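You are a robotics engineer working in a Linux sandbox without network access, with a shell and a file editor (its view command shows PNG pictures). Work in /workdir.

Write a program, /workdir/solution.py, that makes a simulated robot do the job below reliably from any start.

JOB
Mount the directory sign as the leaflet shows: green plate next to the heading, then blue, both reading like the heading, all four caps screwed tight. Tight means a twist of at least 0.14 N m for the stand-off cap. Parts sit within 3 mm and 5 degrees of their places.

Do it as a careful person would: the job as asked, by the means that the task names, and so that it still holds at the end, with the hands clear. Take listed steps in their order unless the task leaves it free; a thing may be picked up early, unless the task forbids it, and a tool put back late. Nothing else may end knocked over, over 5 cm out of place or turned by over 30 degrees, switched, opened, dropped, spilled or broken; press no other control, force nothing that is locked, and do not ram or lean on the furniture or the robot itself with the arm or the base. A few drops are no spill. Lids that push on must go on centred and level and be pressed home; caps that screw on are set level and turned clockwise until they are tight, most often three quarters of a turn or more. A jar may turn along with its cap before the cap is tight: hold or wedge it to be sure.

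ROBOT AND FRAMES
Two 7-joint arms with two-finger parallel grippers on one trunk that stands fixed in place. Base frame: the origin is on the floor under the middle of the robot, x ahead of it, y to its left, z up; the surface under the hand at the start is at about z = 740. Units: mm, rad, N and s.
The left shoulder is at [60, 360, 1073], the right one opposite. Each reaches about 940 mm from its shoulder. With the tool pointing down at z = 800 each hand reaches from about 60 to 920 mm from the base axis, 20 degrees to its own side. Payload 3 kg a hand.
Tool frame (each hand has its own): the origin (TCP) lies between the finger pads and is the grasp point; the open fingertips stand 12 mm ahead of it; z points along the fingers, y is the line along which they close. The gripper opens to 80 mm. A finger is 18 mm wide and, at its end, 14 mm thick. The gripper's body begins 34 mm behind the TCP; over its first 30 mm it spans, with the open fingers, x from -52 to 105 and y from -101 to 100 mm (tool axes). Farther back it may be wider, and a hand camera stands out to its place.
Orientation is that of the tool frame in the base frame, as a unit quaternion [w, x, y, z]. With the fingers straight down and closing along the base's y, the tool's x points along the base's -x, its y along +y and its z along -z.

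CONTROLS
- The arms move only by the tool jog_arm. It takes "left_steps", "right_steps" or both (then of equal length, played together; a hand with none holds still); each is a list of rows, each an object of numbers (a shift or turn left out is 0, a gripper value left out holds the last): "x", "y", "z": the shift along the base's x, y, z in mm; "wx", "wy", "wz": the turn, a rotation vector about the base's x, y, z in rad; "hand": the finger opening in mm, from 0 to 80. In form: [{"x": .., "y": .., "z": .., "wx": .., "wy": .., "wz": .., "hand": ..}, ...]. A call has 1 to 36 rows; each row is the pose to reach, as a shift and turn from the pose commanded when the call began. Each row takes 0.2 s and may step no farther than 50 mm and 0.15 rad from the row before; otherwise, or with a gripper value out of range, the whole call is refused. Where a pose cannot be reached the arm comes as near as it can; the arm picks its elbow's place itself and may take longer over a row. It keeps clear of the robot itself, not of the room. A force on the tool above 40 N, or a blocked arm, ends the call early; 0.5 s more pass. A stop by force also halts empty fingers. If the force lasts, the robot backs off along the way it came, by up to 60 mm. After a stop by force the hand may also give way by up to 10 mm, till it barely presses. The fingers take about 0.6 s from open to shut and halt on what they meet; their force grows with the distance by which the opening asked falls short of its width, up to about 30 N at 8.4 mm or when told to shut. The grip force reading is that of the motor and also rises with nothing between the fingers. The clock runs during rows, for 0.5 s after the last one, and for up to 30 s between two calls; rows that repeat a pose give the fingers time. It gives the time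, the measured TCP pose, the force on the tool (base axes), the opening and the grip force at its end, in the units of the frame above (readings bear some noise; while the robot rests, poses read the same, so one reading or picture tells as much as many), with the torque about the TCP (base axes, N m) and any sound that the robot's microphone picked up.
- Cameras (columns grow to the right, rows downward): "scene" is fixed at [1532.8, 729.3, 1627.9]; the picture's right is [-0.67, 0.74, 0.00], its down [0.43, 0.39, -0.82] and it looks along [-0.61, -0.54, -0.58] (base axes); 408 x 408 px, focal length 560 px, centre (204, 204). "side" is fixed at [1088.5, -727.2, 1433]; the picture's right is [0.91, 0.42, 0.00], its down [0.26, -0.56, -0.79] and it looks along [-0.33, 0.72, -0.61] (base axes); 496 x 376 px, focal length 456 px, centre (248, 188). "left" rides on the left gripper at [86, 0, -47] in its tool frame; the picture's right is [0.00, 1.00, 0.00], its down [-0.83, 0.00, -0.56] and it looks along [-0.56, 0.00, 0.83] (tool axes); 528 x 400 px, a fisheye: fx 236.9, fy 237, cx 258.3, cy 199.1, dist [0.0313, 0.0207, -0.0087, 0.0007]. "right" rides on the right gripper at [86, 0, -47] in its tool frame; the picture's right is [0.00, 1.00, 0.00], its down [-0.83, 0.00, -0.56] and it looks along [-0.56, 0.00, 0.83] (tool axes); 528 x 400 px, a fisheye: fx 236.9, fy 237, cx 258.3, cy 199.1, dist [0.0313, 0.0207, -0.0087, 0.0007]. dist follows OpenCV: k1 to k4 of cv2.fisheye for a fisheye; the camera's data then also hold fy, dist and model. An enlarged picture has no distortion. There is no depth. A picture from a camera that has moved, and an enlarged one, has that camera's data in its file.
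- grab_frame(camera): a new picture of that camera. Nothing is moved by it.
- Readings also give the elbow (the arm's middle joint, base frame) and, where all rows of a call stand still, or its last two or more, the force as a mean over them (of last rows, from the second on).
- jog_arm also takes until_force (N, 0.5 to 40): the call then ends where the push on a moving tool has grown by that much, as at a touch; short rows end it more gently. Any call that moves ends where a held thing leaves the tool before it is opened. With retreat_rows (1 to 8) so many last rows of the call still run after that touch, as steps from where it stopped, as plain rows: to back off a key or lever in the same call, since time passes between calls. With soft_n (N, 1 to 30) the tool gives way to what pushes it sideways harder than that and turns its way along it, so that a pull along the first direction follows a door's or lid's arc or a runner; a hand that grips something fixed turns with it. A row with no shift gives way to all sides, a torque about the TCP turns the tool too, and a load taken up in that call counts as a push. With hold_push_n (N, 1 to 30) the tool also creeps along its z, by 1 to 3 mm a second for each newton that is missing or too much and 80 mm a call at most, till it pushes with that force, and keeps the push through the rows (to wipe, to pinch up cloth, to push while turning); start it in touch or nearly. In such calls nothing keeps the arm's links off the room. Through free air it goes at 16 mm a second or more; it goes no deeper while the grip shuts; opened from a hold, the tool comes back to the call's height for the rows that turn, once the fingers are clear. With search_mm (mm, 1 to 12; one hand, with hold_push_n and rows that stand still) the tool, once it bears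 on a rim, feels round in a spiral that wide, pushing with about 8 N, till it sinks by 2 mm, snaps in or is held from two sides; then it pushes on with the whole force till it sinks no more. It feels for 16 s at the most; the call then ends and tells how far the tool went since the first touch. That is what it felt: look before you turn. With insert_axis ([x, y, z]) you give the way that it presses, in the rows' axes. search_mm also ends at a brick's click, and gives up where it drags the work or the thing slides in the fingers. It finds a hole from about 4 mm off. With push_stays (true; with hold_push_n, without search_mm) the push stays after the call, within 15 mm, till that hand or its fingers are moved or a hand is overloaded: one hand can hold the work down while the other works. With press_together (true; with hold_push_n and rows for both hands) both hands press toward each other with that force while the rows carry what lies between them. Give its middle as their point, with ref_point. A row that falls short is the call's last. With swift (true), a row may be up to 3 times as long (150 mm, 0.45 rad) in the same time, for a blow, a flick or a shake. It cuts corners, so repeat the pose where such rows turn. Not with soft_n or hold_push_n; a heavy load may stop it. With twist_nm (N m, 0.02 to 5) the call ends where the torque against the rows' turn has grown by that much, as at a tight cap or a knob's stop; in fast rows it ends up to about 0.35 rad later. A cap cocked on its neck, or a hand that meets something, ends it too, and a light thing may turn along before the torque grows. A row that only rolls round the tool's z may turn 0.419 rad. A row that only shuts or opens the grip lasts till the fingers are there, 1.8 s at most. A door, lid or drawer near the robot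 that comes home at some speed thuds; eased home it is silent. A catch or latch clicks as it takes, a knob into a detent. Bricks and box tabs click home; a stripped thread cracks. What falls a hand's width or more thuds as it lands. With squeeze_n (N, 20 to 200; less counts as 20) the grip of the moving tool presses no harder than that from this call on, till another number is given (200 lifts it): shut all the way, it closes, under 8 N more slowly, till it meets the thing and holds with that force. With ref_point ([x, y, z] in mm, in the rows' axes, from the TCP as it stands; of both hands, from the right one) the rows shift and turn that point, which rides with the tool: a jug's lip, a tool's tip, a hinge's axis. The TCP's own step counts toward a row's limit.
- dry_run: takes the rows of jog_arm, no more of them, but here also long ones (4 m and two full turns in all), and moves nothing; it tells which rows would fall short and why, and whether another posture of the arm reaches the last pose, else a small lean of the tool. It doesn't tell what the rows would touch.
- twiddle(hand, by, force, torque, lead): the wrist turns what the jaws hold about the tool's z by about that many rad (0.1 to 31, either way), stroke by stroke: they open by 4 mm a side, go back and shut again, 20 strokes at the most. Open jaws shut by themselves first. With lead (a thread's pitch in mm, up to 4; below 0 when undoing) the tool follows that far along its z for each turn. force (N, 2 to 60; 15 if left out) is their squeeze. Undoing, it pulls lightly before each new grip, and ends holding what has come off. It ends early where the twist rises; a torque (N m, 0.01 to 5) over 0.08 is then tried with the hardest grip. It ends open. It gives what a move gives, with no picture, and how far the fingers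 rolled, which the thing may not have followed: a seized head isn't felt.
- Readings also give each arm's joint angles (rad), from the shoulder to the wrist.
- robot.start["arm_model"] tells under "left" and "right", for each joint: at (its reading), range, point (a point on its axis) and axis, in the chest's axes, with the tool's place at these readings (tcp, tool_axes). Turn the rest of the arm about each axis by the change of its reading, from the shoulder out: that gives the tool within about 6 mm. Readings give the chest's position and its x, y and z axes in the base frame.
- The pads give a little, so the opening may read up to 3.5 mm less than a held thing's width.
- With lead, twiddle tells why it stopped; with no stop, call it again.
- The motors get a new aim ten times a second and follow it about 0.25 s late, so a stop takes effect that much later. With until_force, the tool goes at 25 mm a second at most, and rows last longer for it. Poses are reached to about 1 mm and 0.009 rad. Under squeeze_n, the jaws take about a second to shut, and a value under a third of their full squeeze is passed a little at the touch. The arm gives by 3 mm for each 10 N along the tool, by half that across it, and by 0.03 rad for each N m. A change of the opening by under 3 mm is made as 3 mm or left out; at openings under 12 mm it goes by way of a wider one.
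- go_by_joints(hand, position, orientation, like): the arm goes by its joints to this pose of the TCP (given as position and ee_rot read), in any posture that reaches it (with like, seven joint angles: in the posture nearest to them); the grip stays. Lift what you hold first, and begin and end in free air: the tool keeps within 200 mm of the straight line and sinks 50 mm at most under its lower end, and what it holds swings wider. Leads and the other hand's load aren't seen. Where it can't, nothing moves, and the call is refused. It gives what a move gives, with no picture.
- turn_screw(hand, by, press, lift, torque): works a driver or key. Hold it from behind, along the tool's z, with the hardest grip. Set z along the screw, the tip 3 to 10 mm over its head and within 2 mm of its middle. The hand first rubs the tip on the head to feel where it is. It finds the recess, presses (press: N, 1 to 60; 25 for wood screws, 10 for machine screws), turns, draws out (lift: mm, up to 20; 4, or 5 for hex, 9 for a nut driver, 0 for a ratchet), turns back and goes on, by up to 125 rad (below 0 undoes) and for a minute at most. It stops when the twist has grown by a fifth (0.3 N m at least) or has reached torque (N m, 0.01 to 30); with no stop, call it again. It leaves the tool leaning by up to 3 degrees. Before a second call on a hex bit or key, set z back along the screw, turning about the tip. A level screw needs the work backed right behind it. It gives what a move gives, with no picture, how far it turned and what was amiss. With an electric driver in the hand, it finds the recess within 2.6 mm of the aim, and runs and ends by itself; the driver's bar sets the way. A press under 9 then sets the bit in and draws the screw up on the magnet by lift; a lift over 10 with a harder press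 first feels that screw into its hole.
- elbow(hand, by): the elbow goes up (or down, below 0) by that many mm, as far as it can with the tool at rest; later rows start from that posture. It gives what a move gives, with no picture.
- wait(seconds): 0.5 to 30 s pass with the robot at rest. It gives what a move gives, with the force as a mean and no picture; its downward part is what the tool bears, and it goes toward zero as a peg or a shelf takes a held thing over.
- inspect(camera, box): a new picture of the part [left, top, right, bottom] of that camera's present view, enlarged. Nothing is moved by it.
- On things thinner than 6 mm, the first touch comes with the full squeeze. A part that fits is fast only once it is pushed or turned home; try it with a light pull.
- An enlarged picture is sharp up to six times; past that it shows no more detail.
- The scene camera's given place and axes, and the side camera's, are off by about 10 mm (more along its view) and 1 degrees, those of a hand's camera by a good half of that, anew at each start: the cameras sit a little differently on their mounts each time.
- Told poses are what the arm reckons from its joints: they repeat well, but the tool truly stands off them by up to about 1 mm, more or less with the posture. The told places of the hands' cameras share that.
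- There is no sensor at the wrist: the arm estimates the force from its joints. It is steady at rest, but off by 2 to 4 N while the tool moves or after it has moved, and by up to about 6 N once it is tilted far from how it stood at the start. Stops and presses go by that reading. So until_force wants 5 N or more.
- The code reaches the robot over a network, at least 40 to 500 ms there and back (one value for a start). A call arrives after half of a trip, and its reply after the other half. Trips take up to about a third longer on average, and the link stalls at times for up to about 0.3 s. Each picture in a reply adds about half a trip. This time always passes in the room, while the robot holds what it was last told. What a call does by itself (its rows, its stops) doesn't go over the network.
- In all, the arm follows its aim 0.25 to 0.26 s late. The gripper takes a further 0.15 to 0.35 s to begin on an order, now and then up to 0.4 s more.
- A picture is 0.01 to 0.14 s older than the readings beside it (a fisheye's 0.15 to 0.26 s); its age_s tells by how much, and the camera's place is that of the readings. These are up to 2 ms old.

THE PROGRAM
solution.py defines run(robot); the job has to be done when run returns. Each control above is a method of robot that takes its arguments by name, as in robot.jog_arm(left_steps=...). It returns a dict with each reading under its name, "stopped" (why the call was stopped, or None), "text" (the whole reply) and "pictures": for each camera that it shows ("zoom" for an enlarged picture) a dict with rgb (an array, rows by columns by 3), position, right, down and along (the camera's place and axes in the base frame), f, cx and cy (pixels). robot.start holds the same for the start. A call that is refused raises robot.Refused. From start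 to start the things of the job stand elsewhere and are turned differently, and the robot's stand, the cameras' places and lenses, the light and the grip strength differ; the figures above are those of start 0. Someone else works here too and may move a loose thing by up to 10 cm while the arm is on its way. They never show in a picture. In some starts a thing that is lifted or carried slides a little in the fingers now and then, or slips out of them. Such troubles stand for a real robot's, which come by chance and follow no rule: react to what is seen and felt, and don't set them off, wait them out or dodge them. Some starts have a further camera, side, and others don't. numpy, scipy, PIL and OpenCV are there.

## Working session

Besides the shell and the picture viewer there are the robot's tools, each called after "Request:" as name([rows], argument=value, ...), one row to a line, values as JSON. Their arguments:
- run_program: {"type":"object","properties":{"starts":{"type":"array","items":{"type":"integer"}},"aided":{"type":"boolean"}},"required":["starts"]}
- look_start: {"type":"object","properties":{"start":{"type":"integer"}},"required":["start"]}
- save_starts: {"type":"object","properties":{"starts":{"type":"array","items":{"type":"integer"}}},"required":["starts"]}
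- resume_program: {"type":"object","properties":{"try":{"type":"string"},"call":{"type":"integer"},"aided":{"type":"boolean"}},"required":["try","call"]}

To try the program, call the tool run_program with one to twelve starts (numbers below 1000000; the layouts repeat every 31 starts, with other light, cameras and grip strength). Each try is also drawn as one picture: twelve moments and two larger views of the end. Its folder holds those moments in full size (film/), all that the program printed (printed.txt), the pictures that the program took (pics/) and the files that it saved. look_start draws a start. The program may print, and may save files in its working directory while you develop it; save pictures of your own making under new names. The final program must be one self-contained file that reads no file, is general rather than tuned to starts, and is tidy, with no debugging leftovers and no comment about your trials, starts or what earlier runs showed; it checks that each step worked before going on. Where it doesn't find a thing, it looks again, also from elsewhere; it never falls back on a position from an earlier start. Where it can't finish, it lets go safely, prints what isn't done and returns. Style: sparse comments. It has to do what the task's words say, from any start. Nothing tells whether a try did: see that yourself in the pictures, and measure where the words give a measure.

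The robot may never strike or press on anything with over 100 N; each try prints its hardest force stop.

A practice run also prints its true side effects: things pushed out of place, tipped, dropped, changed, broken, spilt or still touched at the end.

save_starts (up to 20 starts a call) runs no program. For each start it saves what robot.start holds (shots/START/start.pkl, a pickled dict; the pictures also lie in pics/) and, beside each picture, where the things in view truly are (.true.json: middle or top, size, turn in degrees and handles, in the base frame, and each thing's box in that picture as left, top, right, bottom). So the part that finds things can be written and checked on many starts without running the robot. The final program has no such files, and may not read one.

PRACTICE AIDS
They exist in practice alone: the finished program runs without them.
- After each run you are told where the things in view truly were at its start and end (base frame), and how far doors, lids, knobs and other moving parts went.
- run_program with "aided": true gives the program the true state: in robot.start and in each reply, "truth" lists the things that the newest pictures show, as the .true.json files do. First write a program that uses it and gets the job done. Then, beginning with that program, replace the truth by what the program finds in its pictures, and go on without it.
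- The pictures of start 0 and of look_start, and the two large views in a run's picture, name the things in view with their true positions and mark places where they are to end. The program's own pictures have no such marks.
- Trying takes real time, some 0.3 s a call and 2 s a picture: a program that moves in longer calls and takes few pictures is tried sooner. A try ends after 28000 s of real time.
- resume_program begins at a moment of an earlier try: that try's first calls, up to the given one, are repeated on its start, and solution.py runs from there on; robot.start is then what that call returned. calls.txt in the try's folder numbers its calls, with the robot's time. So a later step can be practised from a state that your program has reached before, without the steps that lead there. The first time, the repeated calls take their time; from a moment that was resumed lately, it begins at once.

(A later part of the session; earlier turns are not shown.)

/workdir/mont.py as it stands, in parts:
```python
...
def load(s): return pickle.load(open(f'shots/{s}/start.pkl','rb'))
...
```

```bash
cd /workdir; cat > lay.py <<'E'
import json,glob,pickle,sys
def things(s):
    th={}
    for f in glob.glob(f'/workdir/shots/{s}/pics/*.true.json'):
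        for t in json.load(open(f))['things']:
            if 'centre' in t: th[(t['name'],tuple(t['centre']))]=t
    return [t for k,t in sorted(th.items())]
if __name__=='__main__':
  for s in map(int,sys.argv[1:]):
    d=pickle.load(open(f'/workdir/shots/{s}/start.pkl','rb'))
    T=things(s)
    def f(n,yaw=True):
        o=[]
        for t in T:
            if t['name']==n:
                c=t['centre']; o.append(f"({c[0]:.0f},{c[1]:.0f}"+(f",y{t.get('yaw',0):.0f}" if yaw else f",{c[2]:.0f}")+(f",T{t['tilt']}" if t.get('tilt') else '')+')')
        return ''.join(o)
    print(s,'cams',len(d['pictures']),'pan',f('directory panel'),'leaf',f('directory leaflet'),'G',f('green door plate'),'B',f('blue door plate'),'sb',f('stand-off board'))
    print('    bar',f('stand-off barrel',0),'cap',f('stand-off cap',0))
E
python3 lay.py $(seq 0 39)
```

```text
0 cams 4 pan (662,-22,y85) leaf (381,14,y91) G (654,-270,y-178) B (658,-366,y-178) sb (653,285,y91)
    bar (524,340,756)(632,139,749,T90)(662,267,756)(763,151,753,T21) cap (698,286,753)(724,200,753)(854,269,747)(858,197,747)
1 cams 4 pan (632,-9,y-92) leaf  G (650,227,y0) B (650,323,y0) sb (650,-335,y-90)
    bar (625,-263,756)(681,-376,756)(774,-275,756)(810,-324,753,T22) cap (355,-242,747)(412,-226,747)(605,-335,753)(619,-213,753)
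2 cams 4 pan (673,-14,y95) leaf (382,-34,y88) G (651,-281,y-180) B (652,-377,y-180) sb (650,285,y90)
    bar (533,334,756)(566,283,756)(642,227,756)(713,251,756) cap (669,314,753)(691,177,753)(873,268,747)(917,169,747)
3 cams 4 pan (619,92,y-4) leaf (910,70,y-90) G (650,327,y0) B (650,423,y0) sb (650,-235,y-90)
    bar (592,-240,756)(656,-238,756)(663,-123,756)(707,-192,756) cap (442,-177,747)(569,-125,753)(596,-178,753)(615,-121,753)
4 cams 4 pan (725,29,y85) leaf (440,30,y90) G (715,-217,y180) B (714,-313,y180) sb (700,335,y90)
    bar (557,354,756)(600,414,756)(659,329,756)(752,267,756) cap (729,212,753)(729,382,753)(849,268,753)(856,321,751,T25)
5 cams 4 pan (675,-11,y18) leaf (381,-21,y89) G (654,-275,y-178) B (657,-371,y-178) sb (650,285,y90)
    bar (526,348,756)(533,243,756)(562,180,756)(643,291,756) cap (666,182,753)(695,285,753)(797,201,753)(863,172,747)
6 cams 4 pan (724,61,y10) leaf (388,99,y90) G (654,-173,y180) B (653,-269,y180) sb (658,384,y89)
    bar (523,312,756)(566,439,756)(588,273,756)(628,421,756) cap (688,468,753)(706,291,753)(748,333,753)(802,310,753)
7 cams 4 pan (634,84,y81) leaf (382,182,y89) G (650,-177,y-180) B (650,-273,y-180) sb (653,395,y90)
    bar (513,384,756)(521,437,756)(592,312,756)(713,382,756) cap (669,440,753)(699,325,753)(780,329,753)(811,374,751,T23)
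8 cams 4 pan (551,67,y-92) leaf  G (643,312,y0) B (643,408,y0) sb (650,-235,y-90)
    bar (684,-289,756)(747,-112,756)(792,-203,756)(796,-296,756) cap (412,-172,747)(567,-123,753)(605,-235,753)(605,-165,753)
9 cams 4 pan (739,-46,y163) leaf (432,-11,y89) G (716,-278,y178) B (712,-374,y178) sb (700,285,y90)
    bar (590,245,756)(616,167,756)(653,345,756)(846,149,753,T21) cap (716,375,753)(722,241,753)(785,184,753)(832,278,753)
10 cams 4 pan (755,-71,y-15) leaf (390,-70,y90) G (650,-327,y180) B (650,-423,y180) sb (650,235,y90)
    bar (427,212,750)(571,140,756)(597,269,756)(615,197,756) cap (697,140,753)(713,203,753)(778,214,753)(867,172,747)
11 cams 4 pan (552,116,y172) leaf  G (650,327,y0) B (650,423,y0) sb (650,-235,y-90)
    bar (613,-292,756)(671,-329,756)(777,-191,756)(792,-249,756) cap (342,-129,747)(533,-135,753)(581,-170,753)(625,-210,753)
12 cams 4 pan (747,-105,y-9) leaf (390,-70,y90) G (650,-327,y-180) B (650,-423,y-180) sb (650,235,y90)
    bar (511,234,756)(574,333,756)(615,282,756)(697,194,756) cap (671,304,753)(713,139,753)(795,173,753)(871,207,747)
13 cams 4 pan (778,-110,y93) leaf (482,-113,y88) G (754,-370,y-179) B (756,-466,y-179) sb (754,185,y91)
    bar (646,84,756)(648,271,756)(758,77,756)(758,244,756) cap (780,202,753)(800,116,753)(855,161,753)(901,91,753)
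14 cams 4 pan (592,76,y19) leaf (910,70,y-90) G (650,327,y0) B (650,423,y0) sb (650,-235,y-90)
    bar (580,-154,756)(663,-212,756)(696,-133,756)(810,-255,753,T22) cap (490,-233,750,T19)(493,-189,751,T23)(594,-209,753)(629,-102,750,T21)
15 cams 4 pan (679,-94,y90) leaf (390,-70,y90) G (650,-327,y180) B (650,-423,y180) sb (650,235,y90)
    bar (477,271,749,T90)(518,128,756)(575,165,756)(654,312,756) cap (690,208,753)(695,102,750,T21)(809,200,750,T20)(856,133,747)
16 cams 4 pan (597,44,y171) leaf  G (699,263,y0) B (698,359,y0) sb (700,-285,y-90)
    bar (640,-288,756)(675,-339,756)(690,-379,756)(830,-367,756) cap (481,-162,747)(553,-201,753)(644,-162,753)(681,-258,753)
17 cams 4 pan (676,-128,y-81) leaf (440,-120,y90) G (713,-380,y-179) B (715,-476,y-179) sb (703,173,y89)
    bar (564,110,756)(568,228,756)(601,68,756)(637,253,756) cap (759,143,753)(763,63,753)(820,172,753)(825,93,753)
18 cams 4 pan (652,70,y105) leaf  G (650,327,y0) B (650,423,y0) sb (650,-235,y-90)
    bar (642,-273,756)(752,-276,756)(766,-200,756)(787,-137,756) cap (515,-231,753)(558,-192,753)(605,-235,753)(622,-128,753)
19 cams 4 pan (596,106,y-174) leaf (910,70,y-90) G (650,327,y0) B (650,423,y0) sb (642,-278,y-89)
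    bar (540,-99,750)(701,-248,756)(722,-367,756)(743,-207,756) cap (340,-130,747)(509,-174,753)(596,-209,753)(611,-264,753)
20 cams 4 pan (679,21,y85) leaf (390,30,y90) G (666,-227,y-179) B (668,-323,y-179) sb (650,335,y90)
    bar (503,285,756)(538,323,756)(551,383,756)(646,200,753,T23) cap (665,353,753)(711,293,753)(753,231,753)(913,236,747)
21 cams 4 pan (595,44,y4) leaf (965,30,y-90) G (700,277,y0) B (700,373,y0) sb (700,-285,y-90)
    bar (547,-136,749,T90)(752,-150,753,T22)(821,-278,756)(862,-285,752,T19) cap (448,-216,747)(555,-221,753)(678,-270,753)(683,-155,751,T29)
22 cams 4 pan (799,78,y-86) leaf (479,101,y90) G (761,-172,y179) B (759,-268,y179) sb 
    bar (663,425,756)(676,462,756)(687,264,756)(770,421,756) cap (787,253,751,T22)(795,385,753)(855,385,753)(907,367,751,T22)
23 cams 4 pan (680,-29,y0) leaf (379,-14,y90) G (663,-268,y177) B (658,-364,y177) sb (650,285,y90)
    bar (517,183,756)(550,162,756)(578,371,756)(671,357,756) cap (695,285,753)(698,227,753)(774,282,753)(799,235,753)
24 cams 4 pan (799,-70,y23) leaf (440,-70,y90) G (700,-327,y180) B (700,-423,y180) sb (700,235,y90)
    bar (599,170,756)(603,265,756)(658,120,756)(740,299,756) cap (718,240,753)(758,135,753)(786,184,753)(882,193,747)
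25 cams 4 pan (707,-4,y-169) leaf (430,25,y91) G (700,-227,y180) B (700,-323,y180) sb (700,335,y90)
    bar (539,351,753,T20)(599,224,756)(659,191,749,T90)(733,393,756) cap (760,290,753)(761,230,753)(839,214,753)(903,215,747)
26 cams 4 pan (736,-106,y159) leaf (385,-135,y88) G (650,-377,y180) B (650,-473,y180) sb (650,185,y90)
    bar (502,141,756)(626,223,756)(627,158,756)(673,238,756) cap (678,177,753)(695,115,753)(785,115,753)(858,99,747)
27 cams 4 pan (732,-26,y0) leaf (390,-70,y90) G (655,-324,y-179) B (657,-420,y-179) sb (650,235,y90)
    bar (504,278,756)(526,163,756)(621,182,756)(684,290,756) cap (685,219,753)(776,103,751,T23)(856,216,747)(889,139,747)
28 cams 4 pan (681,61,y-157) leaf (386,128,y90) G (650,-177,y-180) B (650,-273,y-180) sb (650,385,y90)
    bar (480,379,749,T90)(505,424,756)(628,265,756)(737,236,749,T90) cap (679,421,753)(714,346,753)(755,385,753)(807,270,751,T24)
29 cams 4 pan (671,-24,y97) leaf (390,-20,y90) G (650,-277,y-180) B (650,-373,y-180) sb (650,285,y90)
    bar (532,366,756)(592,215,756)(599,168,756)(669,343,756) cap (680,277,753)(705,166,753)(746,181,753)(756,258,753)
30 cams 4 pan (568,84,y85) leaf  G (650,327,y0) B (650,423,y0) sb (650,-235,y-90)
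    bar (654,-296,756)(735,-228,756)(772,-116,756)(825,-298,749,T90) cap (371,-123,747)(470,-111,747)(589,-194,753)(605,-235,753)
31 cams 4 pan (662,-22,y85) leaf (381,14,y91) G (654,-270,y-178) B (658,-366,y-178) sb (653,285,y91)
    bar (524,340,756)(632,139,749,T90)(662,267,756)(763,151,753,T21) cap (698,286,753)(724,200,753)(854,269,747)(858,197,747)
32 cams 4 pan (632,-9,y-92) leaf (917,-25,y-91) G (650,227,y0) B (650,323,y0) sb (650,-335,y-90)
    bar (625,-263,756)(681,-376,756)(774,-275,756)(810,-324,753,T22) cap (355,-242,747)(412,-226,747)(605,-335,753)(619,-213,753)
33 cams 4 pan (673,-14,y95) leaf (382,-34,y88) G (651,-281,y-180) B (652,-377,y-180) sb (650,285,y90)
    bar (533,334,756)(566,283,756)(642,227,756)(713,251,756) cap (669,314,753)(691,177,753)(873,268,747)(917,169,747)
34 cams 4 pan (619,92,y-4) leaf  G (650,327,y0) B (650,423,y0) sb (650,-235,y-90)
    bar (592,-240,756)(656,-238,756)(663,-123,756)(707,-192,756) cap (442,-177,747)(569,-125,753)(596,-178,753)(615,-121,753)
35 cams 4 pan (725,29,y85) leaf (440,30,y90) G (715,-218,y180) B (714,-314,y180) sb (700,335,y90)
    bar (557,354,756)(600,414,756)(659,329,756)(752,267,756) cap (729,212,753)(729,382,753)(849,268,753)(856,321,751,T25)
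36 cams 4 pan (675,-11,y18) leaf (381,-21,y89) G (654,-275,y-178) B (657,-371,y-178) sb (650,285,y90)
    bar (526,348,756)(533,243,756)(562,180,756)(643,291,756) cap (666,182,753)(695,285,753)(797,201,753)(863,172,747)
37 cams 4 pan (724,61,y10) leaf (388,99,y90) G (654,-173,y180) B (653,-269,y180) sb (658,384,y89)
    bar (523,312,756)(566,439,756)(588,273,756)(627,421,756) cap (688,469,753)(706,291,753)(747,333,753)(802,310,753)
38 cams 4 pan (634,84,y81) leaf (382,182,y89) G (650,-177,y-180) B (650,-273,y-180) sb (653,395,y90)
    bar (513,384,756)(521,437,756)(592,312,756)(713,382,756) cap (669,440,753)(699,325,753)(780,329,753)(811,374,751,T23)
39 cams 4 pan (551,67,y-92) leaf (917,81,y-89) G (643,312,y0) B (643,408,y0) sb (650,-235,y-90)
    bar (684,-289,756)(747,-112,756)(792,-203,756)(796,-296,756) cap (412,-172,747)(567,-123,753)(605,-235,753)(605,-165,753)
```

```bash
cd /workdir; cat > solution.py <<'E'
import numpy as np
from PIL import Image
def run(robot):
    r=robot.inspect(camera='scene',box=[215,65,385,235]); print(r['text']); print({k:(v if k!='rgb' else v.shape) for k,v in r['pictures']['zoom'].items()})
    r=robot.inspect(camera='scene',box=[220,70,310,160])
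    r=robot.inspect(camera='scene',box=[290,80,380,170])
    r=robot.inspect(camera='scene',box=[220,120,310,210])
    r=robot.inspect(camera='scene',box=[290,140,380,230])
    r=robot.inspect(camera='right',box=[230,100,430,250]);print(r['text']); print({k:(v if k!='rgb' else v.shape) for k,v in r['pictures']['zoom'].items()})
    r=robot.inspect(camera='left',box=[160,170,300,300]);print({k:(v if k!='rgb' else v.shape) for k,v in r['pictures']['zoom'].items()})
    r=robot.inspect(camera='left',box=[230,190,290,250]);print({k:(v if k!='rgb' else v.shape) for k,v in r['pictures']['zoom'].items()})
    r=robot.inspect(camera='left',box=[0,0,528,400]);print({k:(v if k!='rgb' else v.shape) for k,v in r['pictures']['zoom'].items()})
    r=robot.grab_frame(camera='left'); print(r.keys(), r['text'])
    r=robot.jog_arm(left_steps=[{'z':10}]); print(r.keys(), r['text'], r['pictures'].keys())
    print(r.get('truth'))
    r=robot.dry_run(left_steps=[{'x':600}]); print(r)
    print([a for a in dir(robot) if not a.startswith('_')])
E
```

```text
(no output)
```

Request:
run_program(starts=[0], aided=true)

```text
start 0: the program ran to its end; ended at 3 s after 12 calls; force stops 0; side effects: none; picture: runs/003_start0/film.png
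truly, at the start (base frame, mm): directory panel middle [662.0, -22.0, 764.0], turned 85.0 degrees; stand-off barrel middle [524.0, 340.0, 756.0], turned 65.0 degrees; stand-off barrel middle [632.0, 139.0, 749.0], turned -5.0 degrees; stand-off barrel middle [662.0, 267.0, 756.0], turned -81.0 degrees; stand-off barrel middle [763.0, 151.0, 753.0], turned -177.0 degrees; green door plate middle [654.0, -270.0, 760.0], turned -178.0 degrees; blue door plate middle [658.0, -366.0, 760.0], turned -178.0 degrees; stand-off cap middle [858.0, 197.0, 747.0], turned 45.0 degrees; stand-off cap middle [854.0, 269.0, 747.0], turned -27.0 degrees; stand-off cap middle [724.0, 200.0, 753.0], turned -8.0 degrees; stand-off cap middle [698.0, 286.0, 753.0], turned 91.0 degrees; stand-off board middle [653.0, 285.0, 743.0], turned 91.0 degrees; directory leaflet middle [381.0, 14.0, 873.0], turned 91.0 degrees; plate board middle [656.0, -318.0, 749.0], turned 92.0 degrees
truly, at the end (base frame, mm): directory panel middle [662.0, -22.0, 764.0], turned 85.0 degrees; stand-off barrel middle [524.0, 340.0, 756.0], turned 65.0 degrees; stand-off barrel middle [632.0, 139.0, 749.0], turned -5.0 degrees; stand-off barrel middle [662.0, 267.0, 756.0], turned -81.0 degrees; stand-off barrel middle [763.0, 151.0, 753.0], turned -177.0 degrees; green door plate middle [654.0, -270.0, 760.0], turned -178.0 degrees; blue door plate middle [658.0, -366.0, 760.0], turned -178.0 degrees; stand-off cap middle [858.0, 197.0, 747.0], turned 45.0 degrees; stand-off cap middle [854.0, 269.0, 747.0], turned -27.0 degrees; stand-off cap middle [724.0, 200.0, 753.0], turned -8.0 degrees; stand-off cap middle [698.0, 286.0, 753.0], turned 91.0 degrees; stand-off board middle [653.0, 285.0, 743.0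], turned 91.0 degrees; directory leaflet middle [381.0, 14.0, 873.0], turned 91.0 degrees; plate board middle [656.0, -318.0, 749.0], turned 92.0 degrees
0, 749.0], 'size': [250.0, 300.0, 18.0], 'yaw': 92.0, 'tilt': 0, 'foot_top_z': [740.0, 758.0]}]
{'stopped': None, 'text': 'left hand would fall short: row 1 (row 1: the arm is stretched; short by 277.0 mm and 0.0 rad; no clear posture reaches the last pose from here)', 'left hand would fall short': 'row 1 (row 1: the arm is stretched; short by 277.0 mm and 0.0 rad; no clear posture reaches the last pose from here)', 'truth': [{'name': 'directory panel', 'centre': [662.0, -22.0, 764.0], 'size': [280.0, 196.0, 49.0], 'yaw': 85.0, 'tilt': 0, 'foot_top_z': [740.0, 789.0]}, {'name': 'stand-off barrel', 'centre': [524.0, 340.0, 756.0], 'size': [19.0, 18.0, 20.0], 'yaw': 65.0, 'tilt': 0, 'foot_top_z': [746.0, 766.0]}, {'name': 'stand-off barrel', 'centre': [632.0, 139.0, 749.0], 'size': [19.0, 18.0, 20.0], 'yaw': -5.0, 'tilt': 90, 'foot_top_z': [736.0, 762.0]}, {'name': 'stand-off barrel', 'centre': [662.0, 267.0, 756.0], 'size': [19.0, 18.0, 20.0], 'yaw': -81.0, 'tilt': 0, 'foot_top_z': [746.0, 766.0]}, {'name': 'stand-off barrel', 'centre': [763.0, 151.0, 753.0], 'size': [19.0, 18.0, 20.0], 'yaw': -177.0, 'tilt': 21, 'foot_top_z': [740.0, 765.0]}, {'name': 'green door plate', 'centre': [654.0, -270.0, 760.0], 'size': [250.0, 54.0, 5.0], 'yaw': -178.0, 'tilt': 0, 'foot_top_z': [758.0, 763.0]}, {'name': 'blue door plate', 'centre': [658.0, -366.0, 760.0], 'size': [250.0, 54.0, 5.0], 'yaw': -178.0, 'tilt': 0, 'foot_top_z': [758.0, 763.0]}, {'name': 'stand-off cap', 'centre': [858.0, 197.0, 747.0], 'size': [22.0, 22.0, 14.0], 'yaw': 45.0, 'tilt': 0, 'foot_top_z': [740.0, 754.0]}, {'name': 'stand-off cap', 'centre': [854.0, 269.0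, 747.0], 'size': [22.0, 22.0, 14.0], 'yaw': -27.0, 'tilt': 0, 'foot_top_z': [740.0, 754.0]}, {'name': 'stand-off cap', 'centre': [724.0, 200.0, 753.0], 'size': [22.0, 22.0, 14.0], 'yaw': -8.0, 'tilt': 0, 'foot_top_z': [746.0, 760.0]}, {'name': 'stand-off cap', 'centre': [698.0, 286.0, 753.0], 'size': [22.0, 22.0, 14.0], 'yaw': 91.0, 'tilt': 0, 'foot_top_z': [746.0, 760.0]}, {'name': 'stand-off board', 'centre': [653.0, 285.0, 743.0], 'size': [250.0, 300.0, 6.0], 'yaw': 91.0, 'tilt': 0, 'foot_top_z': [740.0, 746.0]}, {'name': 'directory leaflet', 'centre': [381.0, 14.0, 873.0], 'size': [420.0, 193.0, 265.0], 'yaw': 91.0, 'tilt': 0, 'foot_top_z': [740.0, 1005.0]}, {'name': 'plate board', 'centre': [656.0, -318.0, 749.0], 'size': [250.0, 300.0, 18.0], 'yaw': 92.0, 'tilt': 0, 'foot_top_z': [740.0, 758.0]}], 'pictures': {}}
['Refused', 'start']
```

```bash
cd /workdir; ls runs/003_start0 runs/003_start0/pics; cut -c1-700 runs/003_start0/printed.txt | head -60; cat runs/003_start0/calls.txt | cut -c1-200
```

```text
runs/003_start0:
calls.txt
film
film.png
pics
printed.txt
solution.py

runs/003_start0/pics:
000_left.json
000_left.png
000_right.json
000_right.png
000_scene.json
000_scene.png
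000_side.json
000_side.png
001_zoom.json
001_zoom.png
002_zoom.json
002_zoom.png
003_zoom.json
003_zoom.png
004_zoom.json
004_zoom.png
005_zoom.json
005_zoom.png
006_zoom.json
006_zoom.png
007_zoom.json
007_zoom.png
008_zoom.json
008_zoom.png
009_zoom.json
009_zoom.png
010_left.json
010_left.png
2.40 times; it has an f, cx and cy of its own
{'position': array([1532.8,  729.3, 1627.9]), 'right': array([-0.6677,  0.7444,  0.    ]), 'down': array([ 0.4312,  0.3868, -0.8151]), 'along': array([-0.6068, -0.5442, -0.5793]), 'f': 1345.2, 'cx': -26.4, 'cy': 333.6, 'age_s': 0.096, 'rgb': (408, 408, 3)}
2.13 times; it has an f, cx and cy of its own
{'position': array([ 460.6, -138.4, 1099.2]), 'right': array([ 0.001 ,  1.    , -0.0028]), 'down': array([8.276e-01, 7.000e-04, 5.614e-01]), 'along': array([ 0.5614, -0.003 , -0.8276]), 'f': 505.7, 'cx': 63.8, 'cy': 332.1, 'age_s': 0.245, 'rgb': (528, 528, 3)}
{'position': array([ 435.3,  272. , 1066.6]), 'right': array([-2.0e-04,  1.0e+00, -2.4e-03]), 'down': array([0.8269, 0.0015, 0.5623]), 'along': array([ 0.5623, -0.0019, -0.8269]), 'f': 809.6, 'cx': 375.7, 'cy': 123.7, 'age_s': 0.223, 'rgb': (528, 528, 3)}
{'position': array([ 435.3,  272. , 1066.6]), 'right': array([-2.0e-04,  1.0e+00, -2.4e-03]), 'down': array([0.8269, 0.0014, 0.5623]), 'along': array([ 0.5623, -0.0019, -0.8269]), 'f': 1969.7, 'cx': 249.5, 'cy': 85.9, 'age_s': 0.223, 'rgb': (528, 528, 3)}
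{'position': array([ 435.3,  272. , 1066.6]), 'right': array([-2.0e-04,  1.0e+00, -2.4e-03]), 'down': array([0.8269, 0.0015, 0.5623]), 'along': array([ 0.5623, -0.0019, -0.8269]), 'f': 123.1, 'cx': 263.8, 'cy': 263.8, 'age_s': 0.228, 'rgb': (528, 528, 3)}
dict_keys(['stopped', 'text', 'taken', 'truth', 'pictures']) taken
dict_keys(['stopped', 'text', 't', 'left_position', 'left_ee_rot', 'left_ft_force', 'left_torque', 'left_opening', 'left_grip_force', 'left_joint angles', 'left_elbow', 'right_position', 'right_ee_rot', 'right_ft_force', 'right_torque', 'right_opening', 'right_grip_force', 'right_joint angles', 'right_elbow', "left joints allow a turn about the tool's z of", 'chest position', 'chest axes', 'truth', 'pictures']) t: 2.9
left_position: [520.8, 271.0, 1029.2]
left_ee_rot: [0.0, 0.0, 1.0, 0.0]
left_ft_force: [-0.5, 0.2, -1.8]
left_torque: [0.01, -0.14, 0.02]
left_opening: 80.0
left_grip_force: 0.1
left_joint angles: [0.098, -0.183, 0.091, 2.393, 0.021, 0.932, 0.175]
left_elbow: [82.0, 350.0, 1399.1]
right_position: [546.2, -138.9, 1052.0]
right_ee_rot: [-0.001, 0.001, 1.0, 0.0]
right_ft_force: [-0.1, 0.2, 0.0]
right_torque: [0.0, 0.0, 0.01]
right_opening: 80.0
right_grip_force: 0.1
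right_joint angles: [0.288, -0.019, 0.14, 2.143, 0.003, 1.019, 0.426]
right_elbow: [129.0, -328.0, 1391.0]
left joints allow a turn about the tool's z of: [3.84, -1.92]
chest position: [0.2, -0.0, 1073.0]
chest axes: [[1.0, 0.0, 0.0], [0.0, 1.0, 0.0], [0.0, 0.0, 1.0]] dict_keys([])
[{'name': 'directory panel', 'centre': [662.0, -22.0, 764.0], 'size': [280.0, 196.0, 49.0], 'yaw': 85.0, 'tilt': 0, 'foot_top_z': [740.0, 789.0]}, {'name': 'stand-off barrel', 'centre': [524.0, 340.0, 756.0], 'size': [19.0, 18.0, 20.0], 'yaw': 65.0, 'tilt': 0, 'foot_top_z': [746.0, 766.0]}, {'name': 'stand-off barrel', 'centre': [632.0, 139.0, 749.0], 'size': [19.0, 18.0, 20.0], 'yaw': -5.0, 'tilt': 90, 'foot_top_z': [736.0, 762.0]}, {'name': 'stand-off barrel', 'centre': [662.0, 267.0, 756.0], 'size': [19.0, 18.0, 20.0], 'yaw': -81.0, 'tilt': 0, 'foot_top_z': [746.0, 766.0]}, {'name': 'stand-off barrel', 'centre': [763.0, 151.0, 753.0], 'size': [19.0, 18.0, 20.0], 'yaw': -177.0, 'tilt': 21,
{'stopped': None, 'text': 'left hand would fall short: row 1 (row 1: the arm is stretched; short by 277.0 mm and 0.0 rad; no clear posture reaches the last pose from here)', 'left hand would fall short': 'row 1 (row 1: the arm is stretched; short by 277.0 mm and 0.0 rad; no clear posture reaches the last pose from here)', 'truth': [{'name': 'directory panel', 'centre': [662.0, -22.0, 764.0], 'size': [280.0, 196.0, 49.0], 'yaw': 85.0, 'tilt': 0, 'foot_top_z': [740.0, 789.0]}, {'name': 'stand-off barrel', 'centre': [524.0, 340.0, 756.0], 'size': [19.0, 18.0, 20.0], 'yaw': 65.0, 'tilt': 0, 'foot_top_z': [746.0, 766.0]}, {'name': 'stand-off barrel', 'centre': [632.0, 139.0, 749.0], 'size': [19.0
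['Refused', 'start']
1 0.1 s inspect
2 0.3 s inspect
3 0.5 s inspect
4 0.7 s inspect
5 0.9 s inspect
6 1.1 s inspect
7 1.4 s inspect
8 1.6 s inspect
9 1.8 s inspect
10 2.0 s grab_frame
11 2.9 s jog_arm
12 3.0 s dry_run
```

```bash
cd /workdir; cat > tile.py <<'E'
import sys, numpy as np
from PIL import Image
out=sys.argv[1]; n=int(sys.argv[2]); fs=sys.argv[3:]
ims=[Image.open(f).convert('RGB') for f in fs]
w=max(i.width for i in ims); h=max(i.height for i in ims)
M=Image.new('RGB',(w*n,h*((len(ims)+n-1)//n)))
for k,i in enumerate(ims): M.paste(i,((k%n)*w,(k//n)*h))
M.save(out)
E
p=runs/003_start0/pics; python3 tile.py v/a.png 2 $p/00[2345]_zoom.png; python3 tile.py v/b.png 2 $p/00[6789]_zoom.png
```

```text
(no output)
```

View /workdir/v/a.png

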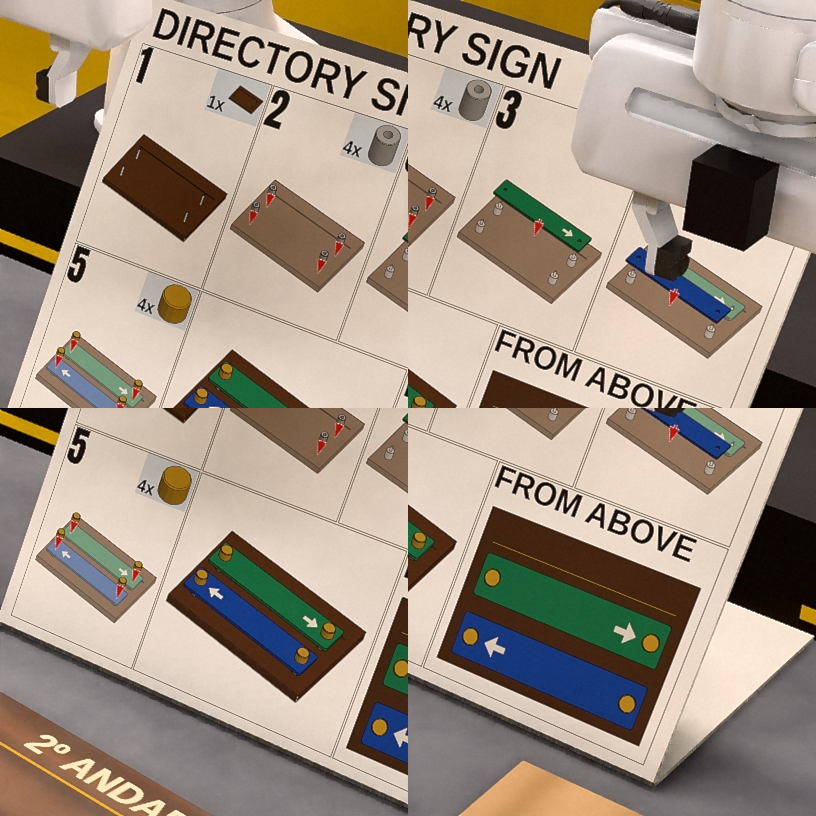

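View /workdir/v/b.png

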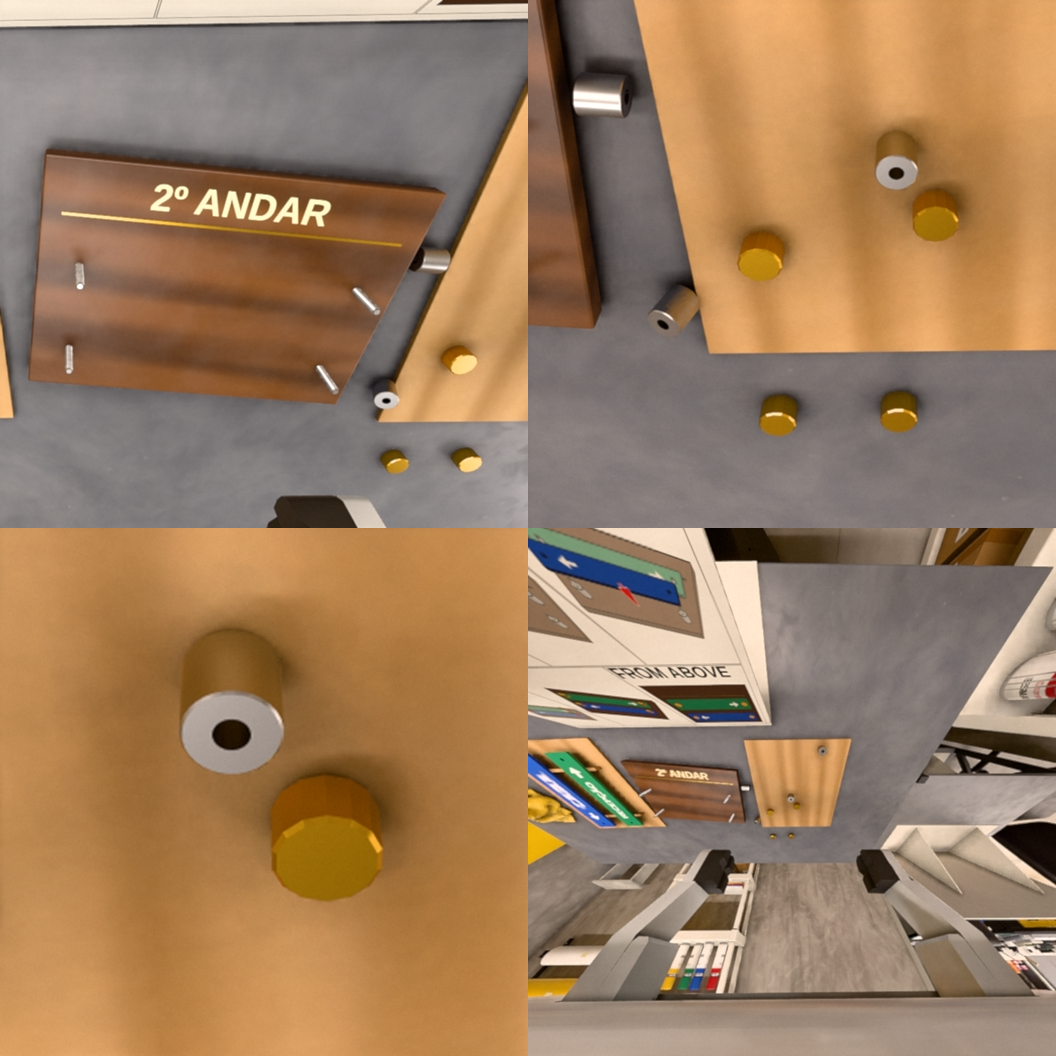

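View /workdir/runs/003_start0/film.png

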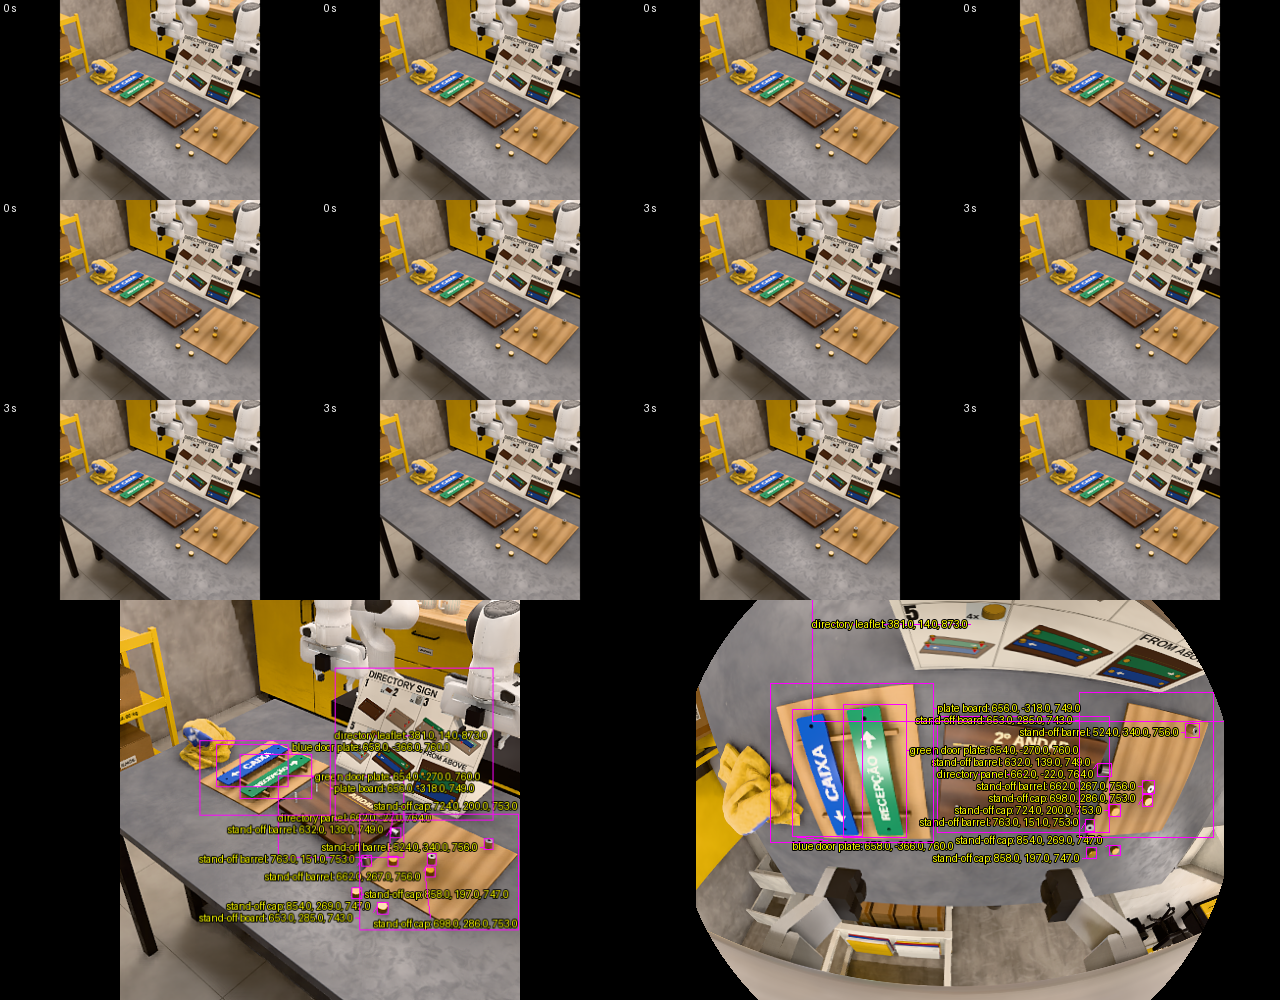

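```bash
cd /workdir; cat > xb.py <<'E'
import numpy as np, cv2, pickle, time
from scipy.spatial.transform import Rotation as Rot
np.set_printoptions(precision=2,suppress=True,linewidth=170)
R0=np.diag([-1.,1,-1])
def rv(v): return Rot.from_rotvec(v).as_matrix()
def down(yaw,tilt=0): return rv([0,0,yaw])@R0@rv([0,tilt,0])
class X:
    def __init__(s,robot):
        s.r=robot; s.last=robot.start; s.log=[]
    def upd(s,r):
        if 'left_position' in r: s.last=r
        return r
    def pose(s,h):
        q=s.last[h+'_ee_rot']; return np.array(s.last[h+'_position']),Rot.from_quat([q[1],q[2],q[3],q[0]]).as_matrix()
    def show(s,h,tag=''):
        l=s.last; print(tag,h,l['t'],l[h+'_position'],l[h+'_ee_rot'],'F',l[h+'_ft_force'],'T',l[h+'_torque'],'op',l[h+'_opening'],l[h+'_grip_force'],l['stopped'],{k:v for k,v in l.items() if not k.startswith(('left','right','chest')) and k not in('t','text','stopped','truth','pictures','arm_model')})
    def jog(s,h,rows,**k):
        return s.upd(s.r.jog_arm(**{h+'_steps':rows},**k))
    def move(s,h,p,R=None,hand=None,step=40,astep=.13,**k):
        p0,Ra=s.pose(h); d=np.array(p,float)-p0
        w=np.zeros(3) if R is None else Rot.from_matrix(R@Ra.T).as_rotvec()
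        n=int(max(1,np.ceil(np.linalg.norm(d)/step),np.ceil(np.linalg.norm(w)/astep)))
        rows=[]
        for i in range(1,n+1):
            a=dict(zip(('x','y','z','wx','wy','wz'),map(float,np.r_[d,w]*i/n)))
            if hand is not None: a['hand']=hand
            rows.append(a)
        return s.jog(h,rows,**k)
    def proj(s,c,P):
        v=np.array([c['right'],c['down'],c['along']])@(np.array(P)-c['position'])
        r=np.hypot(v[0],v[1]); th=np.arctan2(r,v[2]); k=c['dist']
        t=th*(1+k[0]*th**2+k[1]*th**4+k[2]*th**6+k[3]*th**8)
        return np.array([c['cx']+c['f']*t*v[0]/r,c['cy']+c['fy']*t*v[1]/r])
    def cam(s,h):
        c=dict(s.r.start['pictures'][h]); p,R=s.pose(h)
        c['position']=p+R@[86,0,-47]; c['right']=R@[0,1,0]; c['down']=R@[-.828,0,-.561]; c['along']=R@[-.561,0,.828]
        return c
    def zoom(s,h,P,half=44,tag=''):
        u=s.proj(s.cam(h),P); u=np.clip(u,[half,half],[528-half,400-half])
        r=s.r.inspect(camera=h,box=[int(u[0]-half),int(u[1]-half),int(u[0]+half),int(u[1]+half)])
        c=r['pictures']['zoom']; s.log.append(dict(tag=tag,hand=h,pic=c,P=P,read={k:v for k,v in s.last.items() if k!='pictures'})); return c
    def frame(s,h,tag=''):
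        c=s.r.grab_frame(camera=h)['pictures'][h]; s.log.append(dict(tag=tag,hand=h,pic=c,read={k:v for k,v in s.last.items() if k!='pictures'})); return c
    def save(s): pickle.dump(s.log,open('log.pkl','wb'))
E
cat > e1.py <<'E'
def run(robot):
    x=X(robot); h='right'
    x.move('left',[500,450,1100])
    C=np.array([662,-22,756.])
    for i,(p,yaw,tilt) in enumerate([([700,-40,1000],0,0),([700,-40,1000],0,.3),([700,-60,940],.8,0),([700,-60,940],1.6,0),([660,-60,940],2.6,0),([700,-60,940],.8,0),([700,-60,940],-.8,0)]):
        x.move(h,p,down(yaw,tilt)); x.show(h,'go'); print(x.last['right_joint angles'],x.last['right_elbow'])
        x.move(h,p,down(yaw,tilt)); x.show(h,'again')
        x.frame(h,f'f{i}')
        x.zoom(h,C,130,f'p{i}')
        a=np.radians(85); u=np.array([np.cos(a),np.sin(a),0]); v=np.array([-np.sin(a),np.cos(a),0])
        if i in(2,4,6):
          for su in(-1,1): x.zoom(h,C+su*110*u-35*v+[0,0,15],55,f's{i}')
    x.move(h,[700,-100,900],down(0))
    S=C-110*u-67*v
    for dz in (100,50):
        x.move(h,S+[0,0,dz],down(0),hand=30); x.show(h,'near')
        x.zoom(h,S+[0,0,20],44,'near')
    x.frame(h,'near')
    for d in (0.3,0.3,0.3,-0.3,-0.3,-0.3,1,-1,2,-2):
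        x.jog(h,[{'x':d,'y':d}]); x.show(h,f'd{d}')
    x.save()
E
cat xb.py e1.py > solution.py
```

```text
(no output)
```

Request:
run_program(starts=[0])

```text
start 0: the program ran to its end; ended at 42 s after 51 calls; force stops 0; side effects: none; picture: runs/004_start0/film.png
truly, at the start (base frame, mm): directory panel middle [662.0, -22.0, 764.0], turned 85.0 degrees; stand-off barrel middle [524.0, 340.0, 756.0], turned 65.0 degrees; stand-off barrel middle [632.0, 139.0, 749.0], turned -5.0 degrees; stand-off barrel middle [662.0, 267.0, 756.0], turned -81.0 degrees; stand-off barrel middle [763.0, 151.0, 753.0], turned -177.0 degrees; green door plate middle [654.0, -270.0, 760.0], turned -178.0 degrees; blue door plate middle [658.0, -366.0, 760.0], turned -178.0 degrees; stand-off cap middle [858.0, 197.0, 747.0], turned 45.0 degrees; stand-off cap middle [854.0, 269.0, 747.0], turned -27.0 degrees; stand-off cap middle [724.0, 200.0, 753.0], turned -8.0 degrees; stand-off cap middle [698.0, 286.0, 753.0], turned 91.0 degrees; stand-off board middle [653.0, 285.0, 743.0], turned 91.0 degrees; directory leaflet middle [381.0, 14.0, 873.0], turned 91.0 degrees; plate board middle [656.0, -318.0, 749.0], turned 92.0 degrees
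truly, at the end (base frame, mm): directory panel middle [662.0, -22.0, 764.0], turned 85.0 degrees; stand-off barrel middle [524.0, 340.0, 756.0], turned 65.0 degrees; stand-off barrel middle [632.0, 139.0, 749.0], turned -5.0 degrees; stand-off barrel middle [662.0, 267.0, 756.0], turned -81.0 degrees; stand-off barrel middle [763.0, 151.0, 753.0], turned -177.0 degrees; green door plate middle [654.0, -270.0, 760.0], turned -178.0 degrees; blue door plate middle [658.0, -366.0, 760.0], turned -178.0 degrees; stand-off cap middle [858.0, 197.0, 747.0], turned 45.0 degrees; stand-off cap middle [854.0, 269.0, 747.0], turned -27.0 degrees; stand-off cap middle [724.0, 200.0, 753.0], turned -8.0 degrees; stand-off cap middle [698.0, 286.0, 753.0], turned 91.0 degrees; plate board middle [656.0, -318.0, 749.0], turned 92.0 degrees; directory leaflet middle [381.0, 14.0, 873.0], turned 91.0 degrees; stand-off board middle [653.0, 285.0, 743.0], turned 91.0 degrees; printed yellow t-shirt middle [679.0, -563.0, 772.0], its own corners (two of the hem, then the upper outer ends) [[675.0, -484.0, 741.0], [683.0, -556.0, 741.0], [581.0, -612.0, 741.0], [756.0, -508.0, 741.0]], the middle of its top edge [657.0, -647.0, 745.0], 20% lying open
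 0.0 None {}
go right 16.6 [660.7, -60.4, 940.8] [0.0, 0.964, -0.267, 0.002] F [-0.2, 1.5, 0.4] T [-0.16, -0.11, 0.22] op 80.0 0.0 None {}
[-0.03, 0.585, 0.581, 1.691, -0.377, 0.976, -1.913] [293.2, -322.0, 1298.1]
again right 17.5 [659.3, -60.4, 939.2] [0.001, 0.963, -0.269, -0.006] F [0.4, 2.0, 0.9] T [-0.24, -0.03, 0.22] op 80.0 0.1 None {}
go right 21.8 [700.2, -59.2, 940.4] [0.0, -0.387, 0.922, -0.004] F [-0.9, 1.9, -1.4] T [-0.2, -0.13, 0.0] op 80.0 0.1 None {}
[0.248, 0.634, 0.244, 1.51, -0.178, 1.021, -0.257] [299.0, -278.9, 1279.9]
again right 22.6 [700.3, -60.7, 939.6] [-0.002, -0.388, 0.921, 0.0] F [-1.4, 1.8, -1.8] T [-0.17, -0.11, 0.04] op 80.0 0.0 None {}
go right 26.2 [699.8, -60.0, 940.4] [0.001, 0.39, 0.921, 0.003] F [-0.9, 2.3, -0.6] T [-0.05, -0.17, 0.01] op 80.0 0.1 None {}
[0.457, 0.613, -0.024, 1.527, 0.021, 0.995, 1.229] [284.0, -251.9, 1284.1]
again right 27.2 [699.7, -59.8, 940.2] [0.0, 0.388, 0.922, -0.001] F [0.0, 3.0, -1.7] T [-0.09, -0.08, 0.01] op 80.0 0.1 None {}
near right 31.8 [718.7, -136.6, 855.7] [0.003, 0.001, 1.0, 0.003] F [0.0, 3.0, -0.5] T [-0.32, -0.03, 0.03] op 30.1 0.0 None {}
near right 33.0 [719.8, -138.1, 806.7] [0.0, 0.001, 1.0, 0.0] F [-1.4, 0.9, 1.1] T [-0.09, -0.17, -0.03] op 30.1 0.1 None {}
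d0.3 right 34.3 [720.5, -137.3, 806.6] [0.0, 0.001, 1.0, 0.0] F [-1.6, 1.2, 0.6] T [-0.13, -0.15, -0.01] op 30.1 0.1 None {}
d0.3 right 35.1 [720.4, -137.4, 806.5] [0.0, 0.001, 1.0, 0.0] F [-1.5, 1.2, 0.6] T [-0.13, -0.14, 0.0] op 30.1 0.0 None {}
d0.3 right 36.0 [720.4, -137.4, 806.5] [0.0, 0.001, 1.0, 0.0] F [-1.5, 1.3, 0.5] T [-0.15, -0.14, 0.01] op 30.1 0.1 None {}
d-0.3 right 36.8 [720.4, -137.4, 806.5] [0.0, 0.001, 1.0, 0.0] F [-1.5, 1.2, 0.5] T [-0.14, -0.13, 0.0] op 30.1 0.0 None {}
d-0.3 right 37.6 [720.4, -137.4, 806.5] [0.0, 0.001, 1.0, 0.0] F [-1.5, 1.2, 0.7] T [-0.15, -0.14, -0.01] op 30.1 0.1 None {}
d-0.3 right 38.5 [719.6, -137.9, 806.4] [0.0, 0.001, 1.0, 0.0] F [-1.6, 0.6, 0.0] T [-0.07, -0.1, 0.0] op 30.1 0.0 None {}
d1 right 39.3 [720.5, -136.9, 806.3] [0.0, 0.001, 1.0, 0.0] F [-0.4, 0.4, -0.7] T [-0.02, -0.02, -0.03] op 30.1 0.0 None {}
d-1 right 40.1 [719.6, -137.7, 806.4] [0.0, 0.001, 1.0, 0.0] F [-0.6, 2.1, -0.6] T [-0.2, -0.05, 0.04] op 30.1 0.0 None {}
d2 right 40.9 [722.1, -135.6, 806.6] [0.0, 0.001, 1.0, 0.0] F [-0.8, 2.2, -0.5] T [-0.23, -0.17, -0.03] op 30.1 0.1 None {}
d-2 right 41.8 [719.9, -137.7, 806.4] [0.0, 0.001, 1.0, 0.0] F [0.5, 1.6, -1.6] T [-0.13, 0.01, 0.01] op 30.1 0.0 None {}
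```

```bash
cd /workdir; ls runs/004_start0; head -c 2500 runs/004_start0/printed.txt; python3 - <<'E'
import pickle,numpy as np
from PIL import Image
L=pickle.load(open('runs/004_start0/log.pkl','rb'))
print([(i,l['tag']) for i,l in enumerate(L)])
ims=[l['pic']['rgb'] for l in L if l['tag'] in('p2','s2','p4','near') and l['pic']['rgb'].shape[0]==528]
Image.fromarray(np.vstack([np.hstack(ims[:3]),np.hstack(ims[3:6])])).save('v/a.png')
E
```

```text
calls.txt
film
film.png
log.pkl
pics
printed.txt
solution.py
go right 3.4 [700.4, -40.2, 1000.1] [-0.002, 0.001, 1.0, -0.001] F [-2.0, 0.0, -0.6] T [0.08, -0.37, 0.11] op 80.0 0.0 None {}
[0.356, 0.597, 0.141, 1.4, -0.087, 1.157, 0.511] [286.3, -263.9, 1288.0]
again right 4.2 [699.5, -39.7, 1000.0] [-0.001, 0.001, 1.0, 0.0] F [-0.3, -0.4, -1.1] T [0.16, -0.21, 0.21] op 80.0 0.0 None {}
go right 6.0 [700.1, -40.8, 999.3] [-0.146, -0.001, 0.989, 0.001] F [-0.6, 4.1, -1.3] T [-0.2, -0.12, 0.15] op 80.0 0.1 None {}
[0.335, 0.853, 0.171, 0.935, 0.003, 1.623, 0.463] [331.0, -250.9, 1220.2]
again right 6.9 [699.7, -39.6, 1001.1] [-0.149, -0.001, 0.989, -0.002] F [0.0, 4.0, -1.4] T [-0.22, -0.03, 0.17] op 80.0 0.1 None {}
go right 9.4 [700.3, -59.8, 940.0] [0.0, -0.392, 0.92, 0.001] F [0.3, 1.7, -2.2] T [-0.13, -0.18, 0.09] op 80.0 0.0 None {}
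[0.232, 0.635, 0.258, 1.513, -0.176, 1.018, -0.269] [299.8, -281.0, 1280.0]
again right 10.3 [700.0, -59.5, 939.7] [-0.001, -0.387, 0.922, 0.001] F [0.0, 1.4, -2.0] T [-0.08, -0.24, 0.09] op 80.0 0.0 None {}
go right 13.2 [700.2, -60.6, 939.1] [0.001, 0.719, -0.695, 0.001] F [-1.6, 1.2, -0.9] T [-0.13, -0.12, 0.12] op 80.0 0.0 None {}
[0.131, 0.658, 0.389, 1.51, -0.276, 1.031, -1.014] [307.1, -296.1, 1277.1]
again right 14.0 [699.5, -59.6, 940.5] [0.0, 0.718, -0.697, 0.001] F [-0.9, 1.6, -0.1] T [-0.17, -0.07, 0.06] op 80.0 0.0 None {}
go right 16.6 [660.7, -60.4, 940.8] [0.0, 0.964, -0.267, 0.002] F [-0.2, 1.5, 0.4] T [-0.16, -0.11, 0.22] op 80.0 0.0 None {}
[-0.03, 0.585, 0.581, 1.691, -0.377, 0.976, -1.913] [293.2, -322.0, 1298.1]
again right 17.5 [659.3, -60.4, 939.2] [0.001, 0.963, -0.269, -0.006] F [0.4, 2.0, 0.9] T [-0.24, -0.03, 0.22] op 80.0 0.1 None {}
go right 21.8 [700.2, -59.2, 940.4] [0.0, -0.387, 0.922, -0.004] F [-0.9, 1.9, -1.4] T [-0.2, -0.13, 0.0] op 80.0 0.1 None {}
[0.248, 0.634, 0.244, 1.51, -0.178, 1.021, -0.257] [299.0, -278.9, 1279.9]
again right 22.6 [700.3, -60.7, 939.6] [-0.002, -0.388, 0.921, 0.0] F [-1.4, 1.8, -1.8] T [-0.17, -0.11, 0.04] op 80.0 0.0 None {}
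go right 26.2 [699.8, -60.0, 940.4] [0.001, 0.39, 0.921, 0.003] F [-0.9, 2.3, -0.6] T [-0.05, -0.17, 0.01] op 80.0 0.1 None {}
[0.457, 0.613, -0.024, 1.527, 0.021, 0.995, 1.229] [284.0, -251.9, 1284.1]
again right 27.2 [699.7, -59.8, 940.2] [0.0, 0.388, 0.922, -0.001] F [0.0, 3.0, -1.7] T [-0.09, -0.08, 0.01] op 80.0 0.1 None {}
near right 31.8 [718.7, -136.6, 855.7] [0.003, 0.001, 1.0, 0.003] F [0.0, 3.0, -0.5] T [-0.32, -0.03, 0.03] op 30.1 0.0 None {}
near right 33.0 [719.8, -138.1, 806.7] [0.0, 0.[(0, 'f0'), (1, 'p0'), (2, 'f1'), (3, 'p1'), (4, 'f2'), (5, 'p2'), (6, 's2'), (7, 's2'), (8, 'f3'), (9, 'p3'), (10, 'f4'), (11, 'p4'), (12, 's4'), (13, 's4'), (14, 'f5'), (15, 'p5'), (16, 'f6'), (17, 'p6'), (18, 's6'), (19, 's6'), (20, 'near'), (21, 'near'), (22, 'near')]
```

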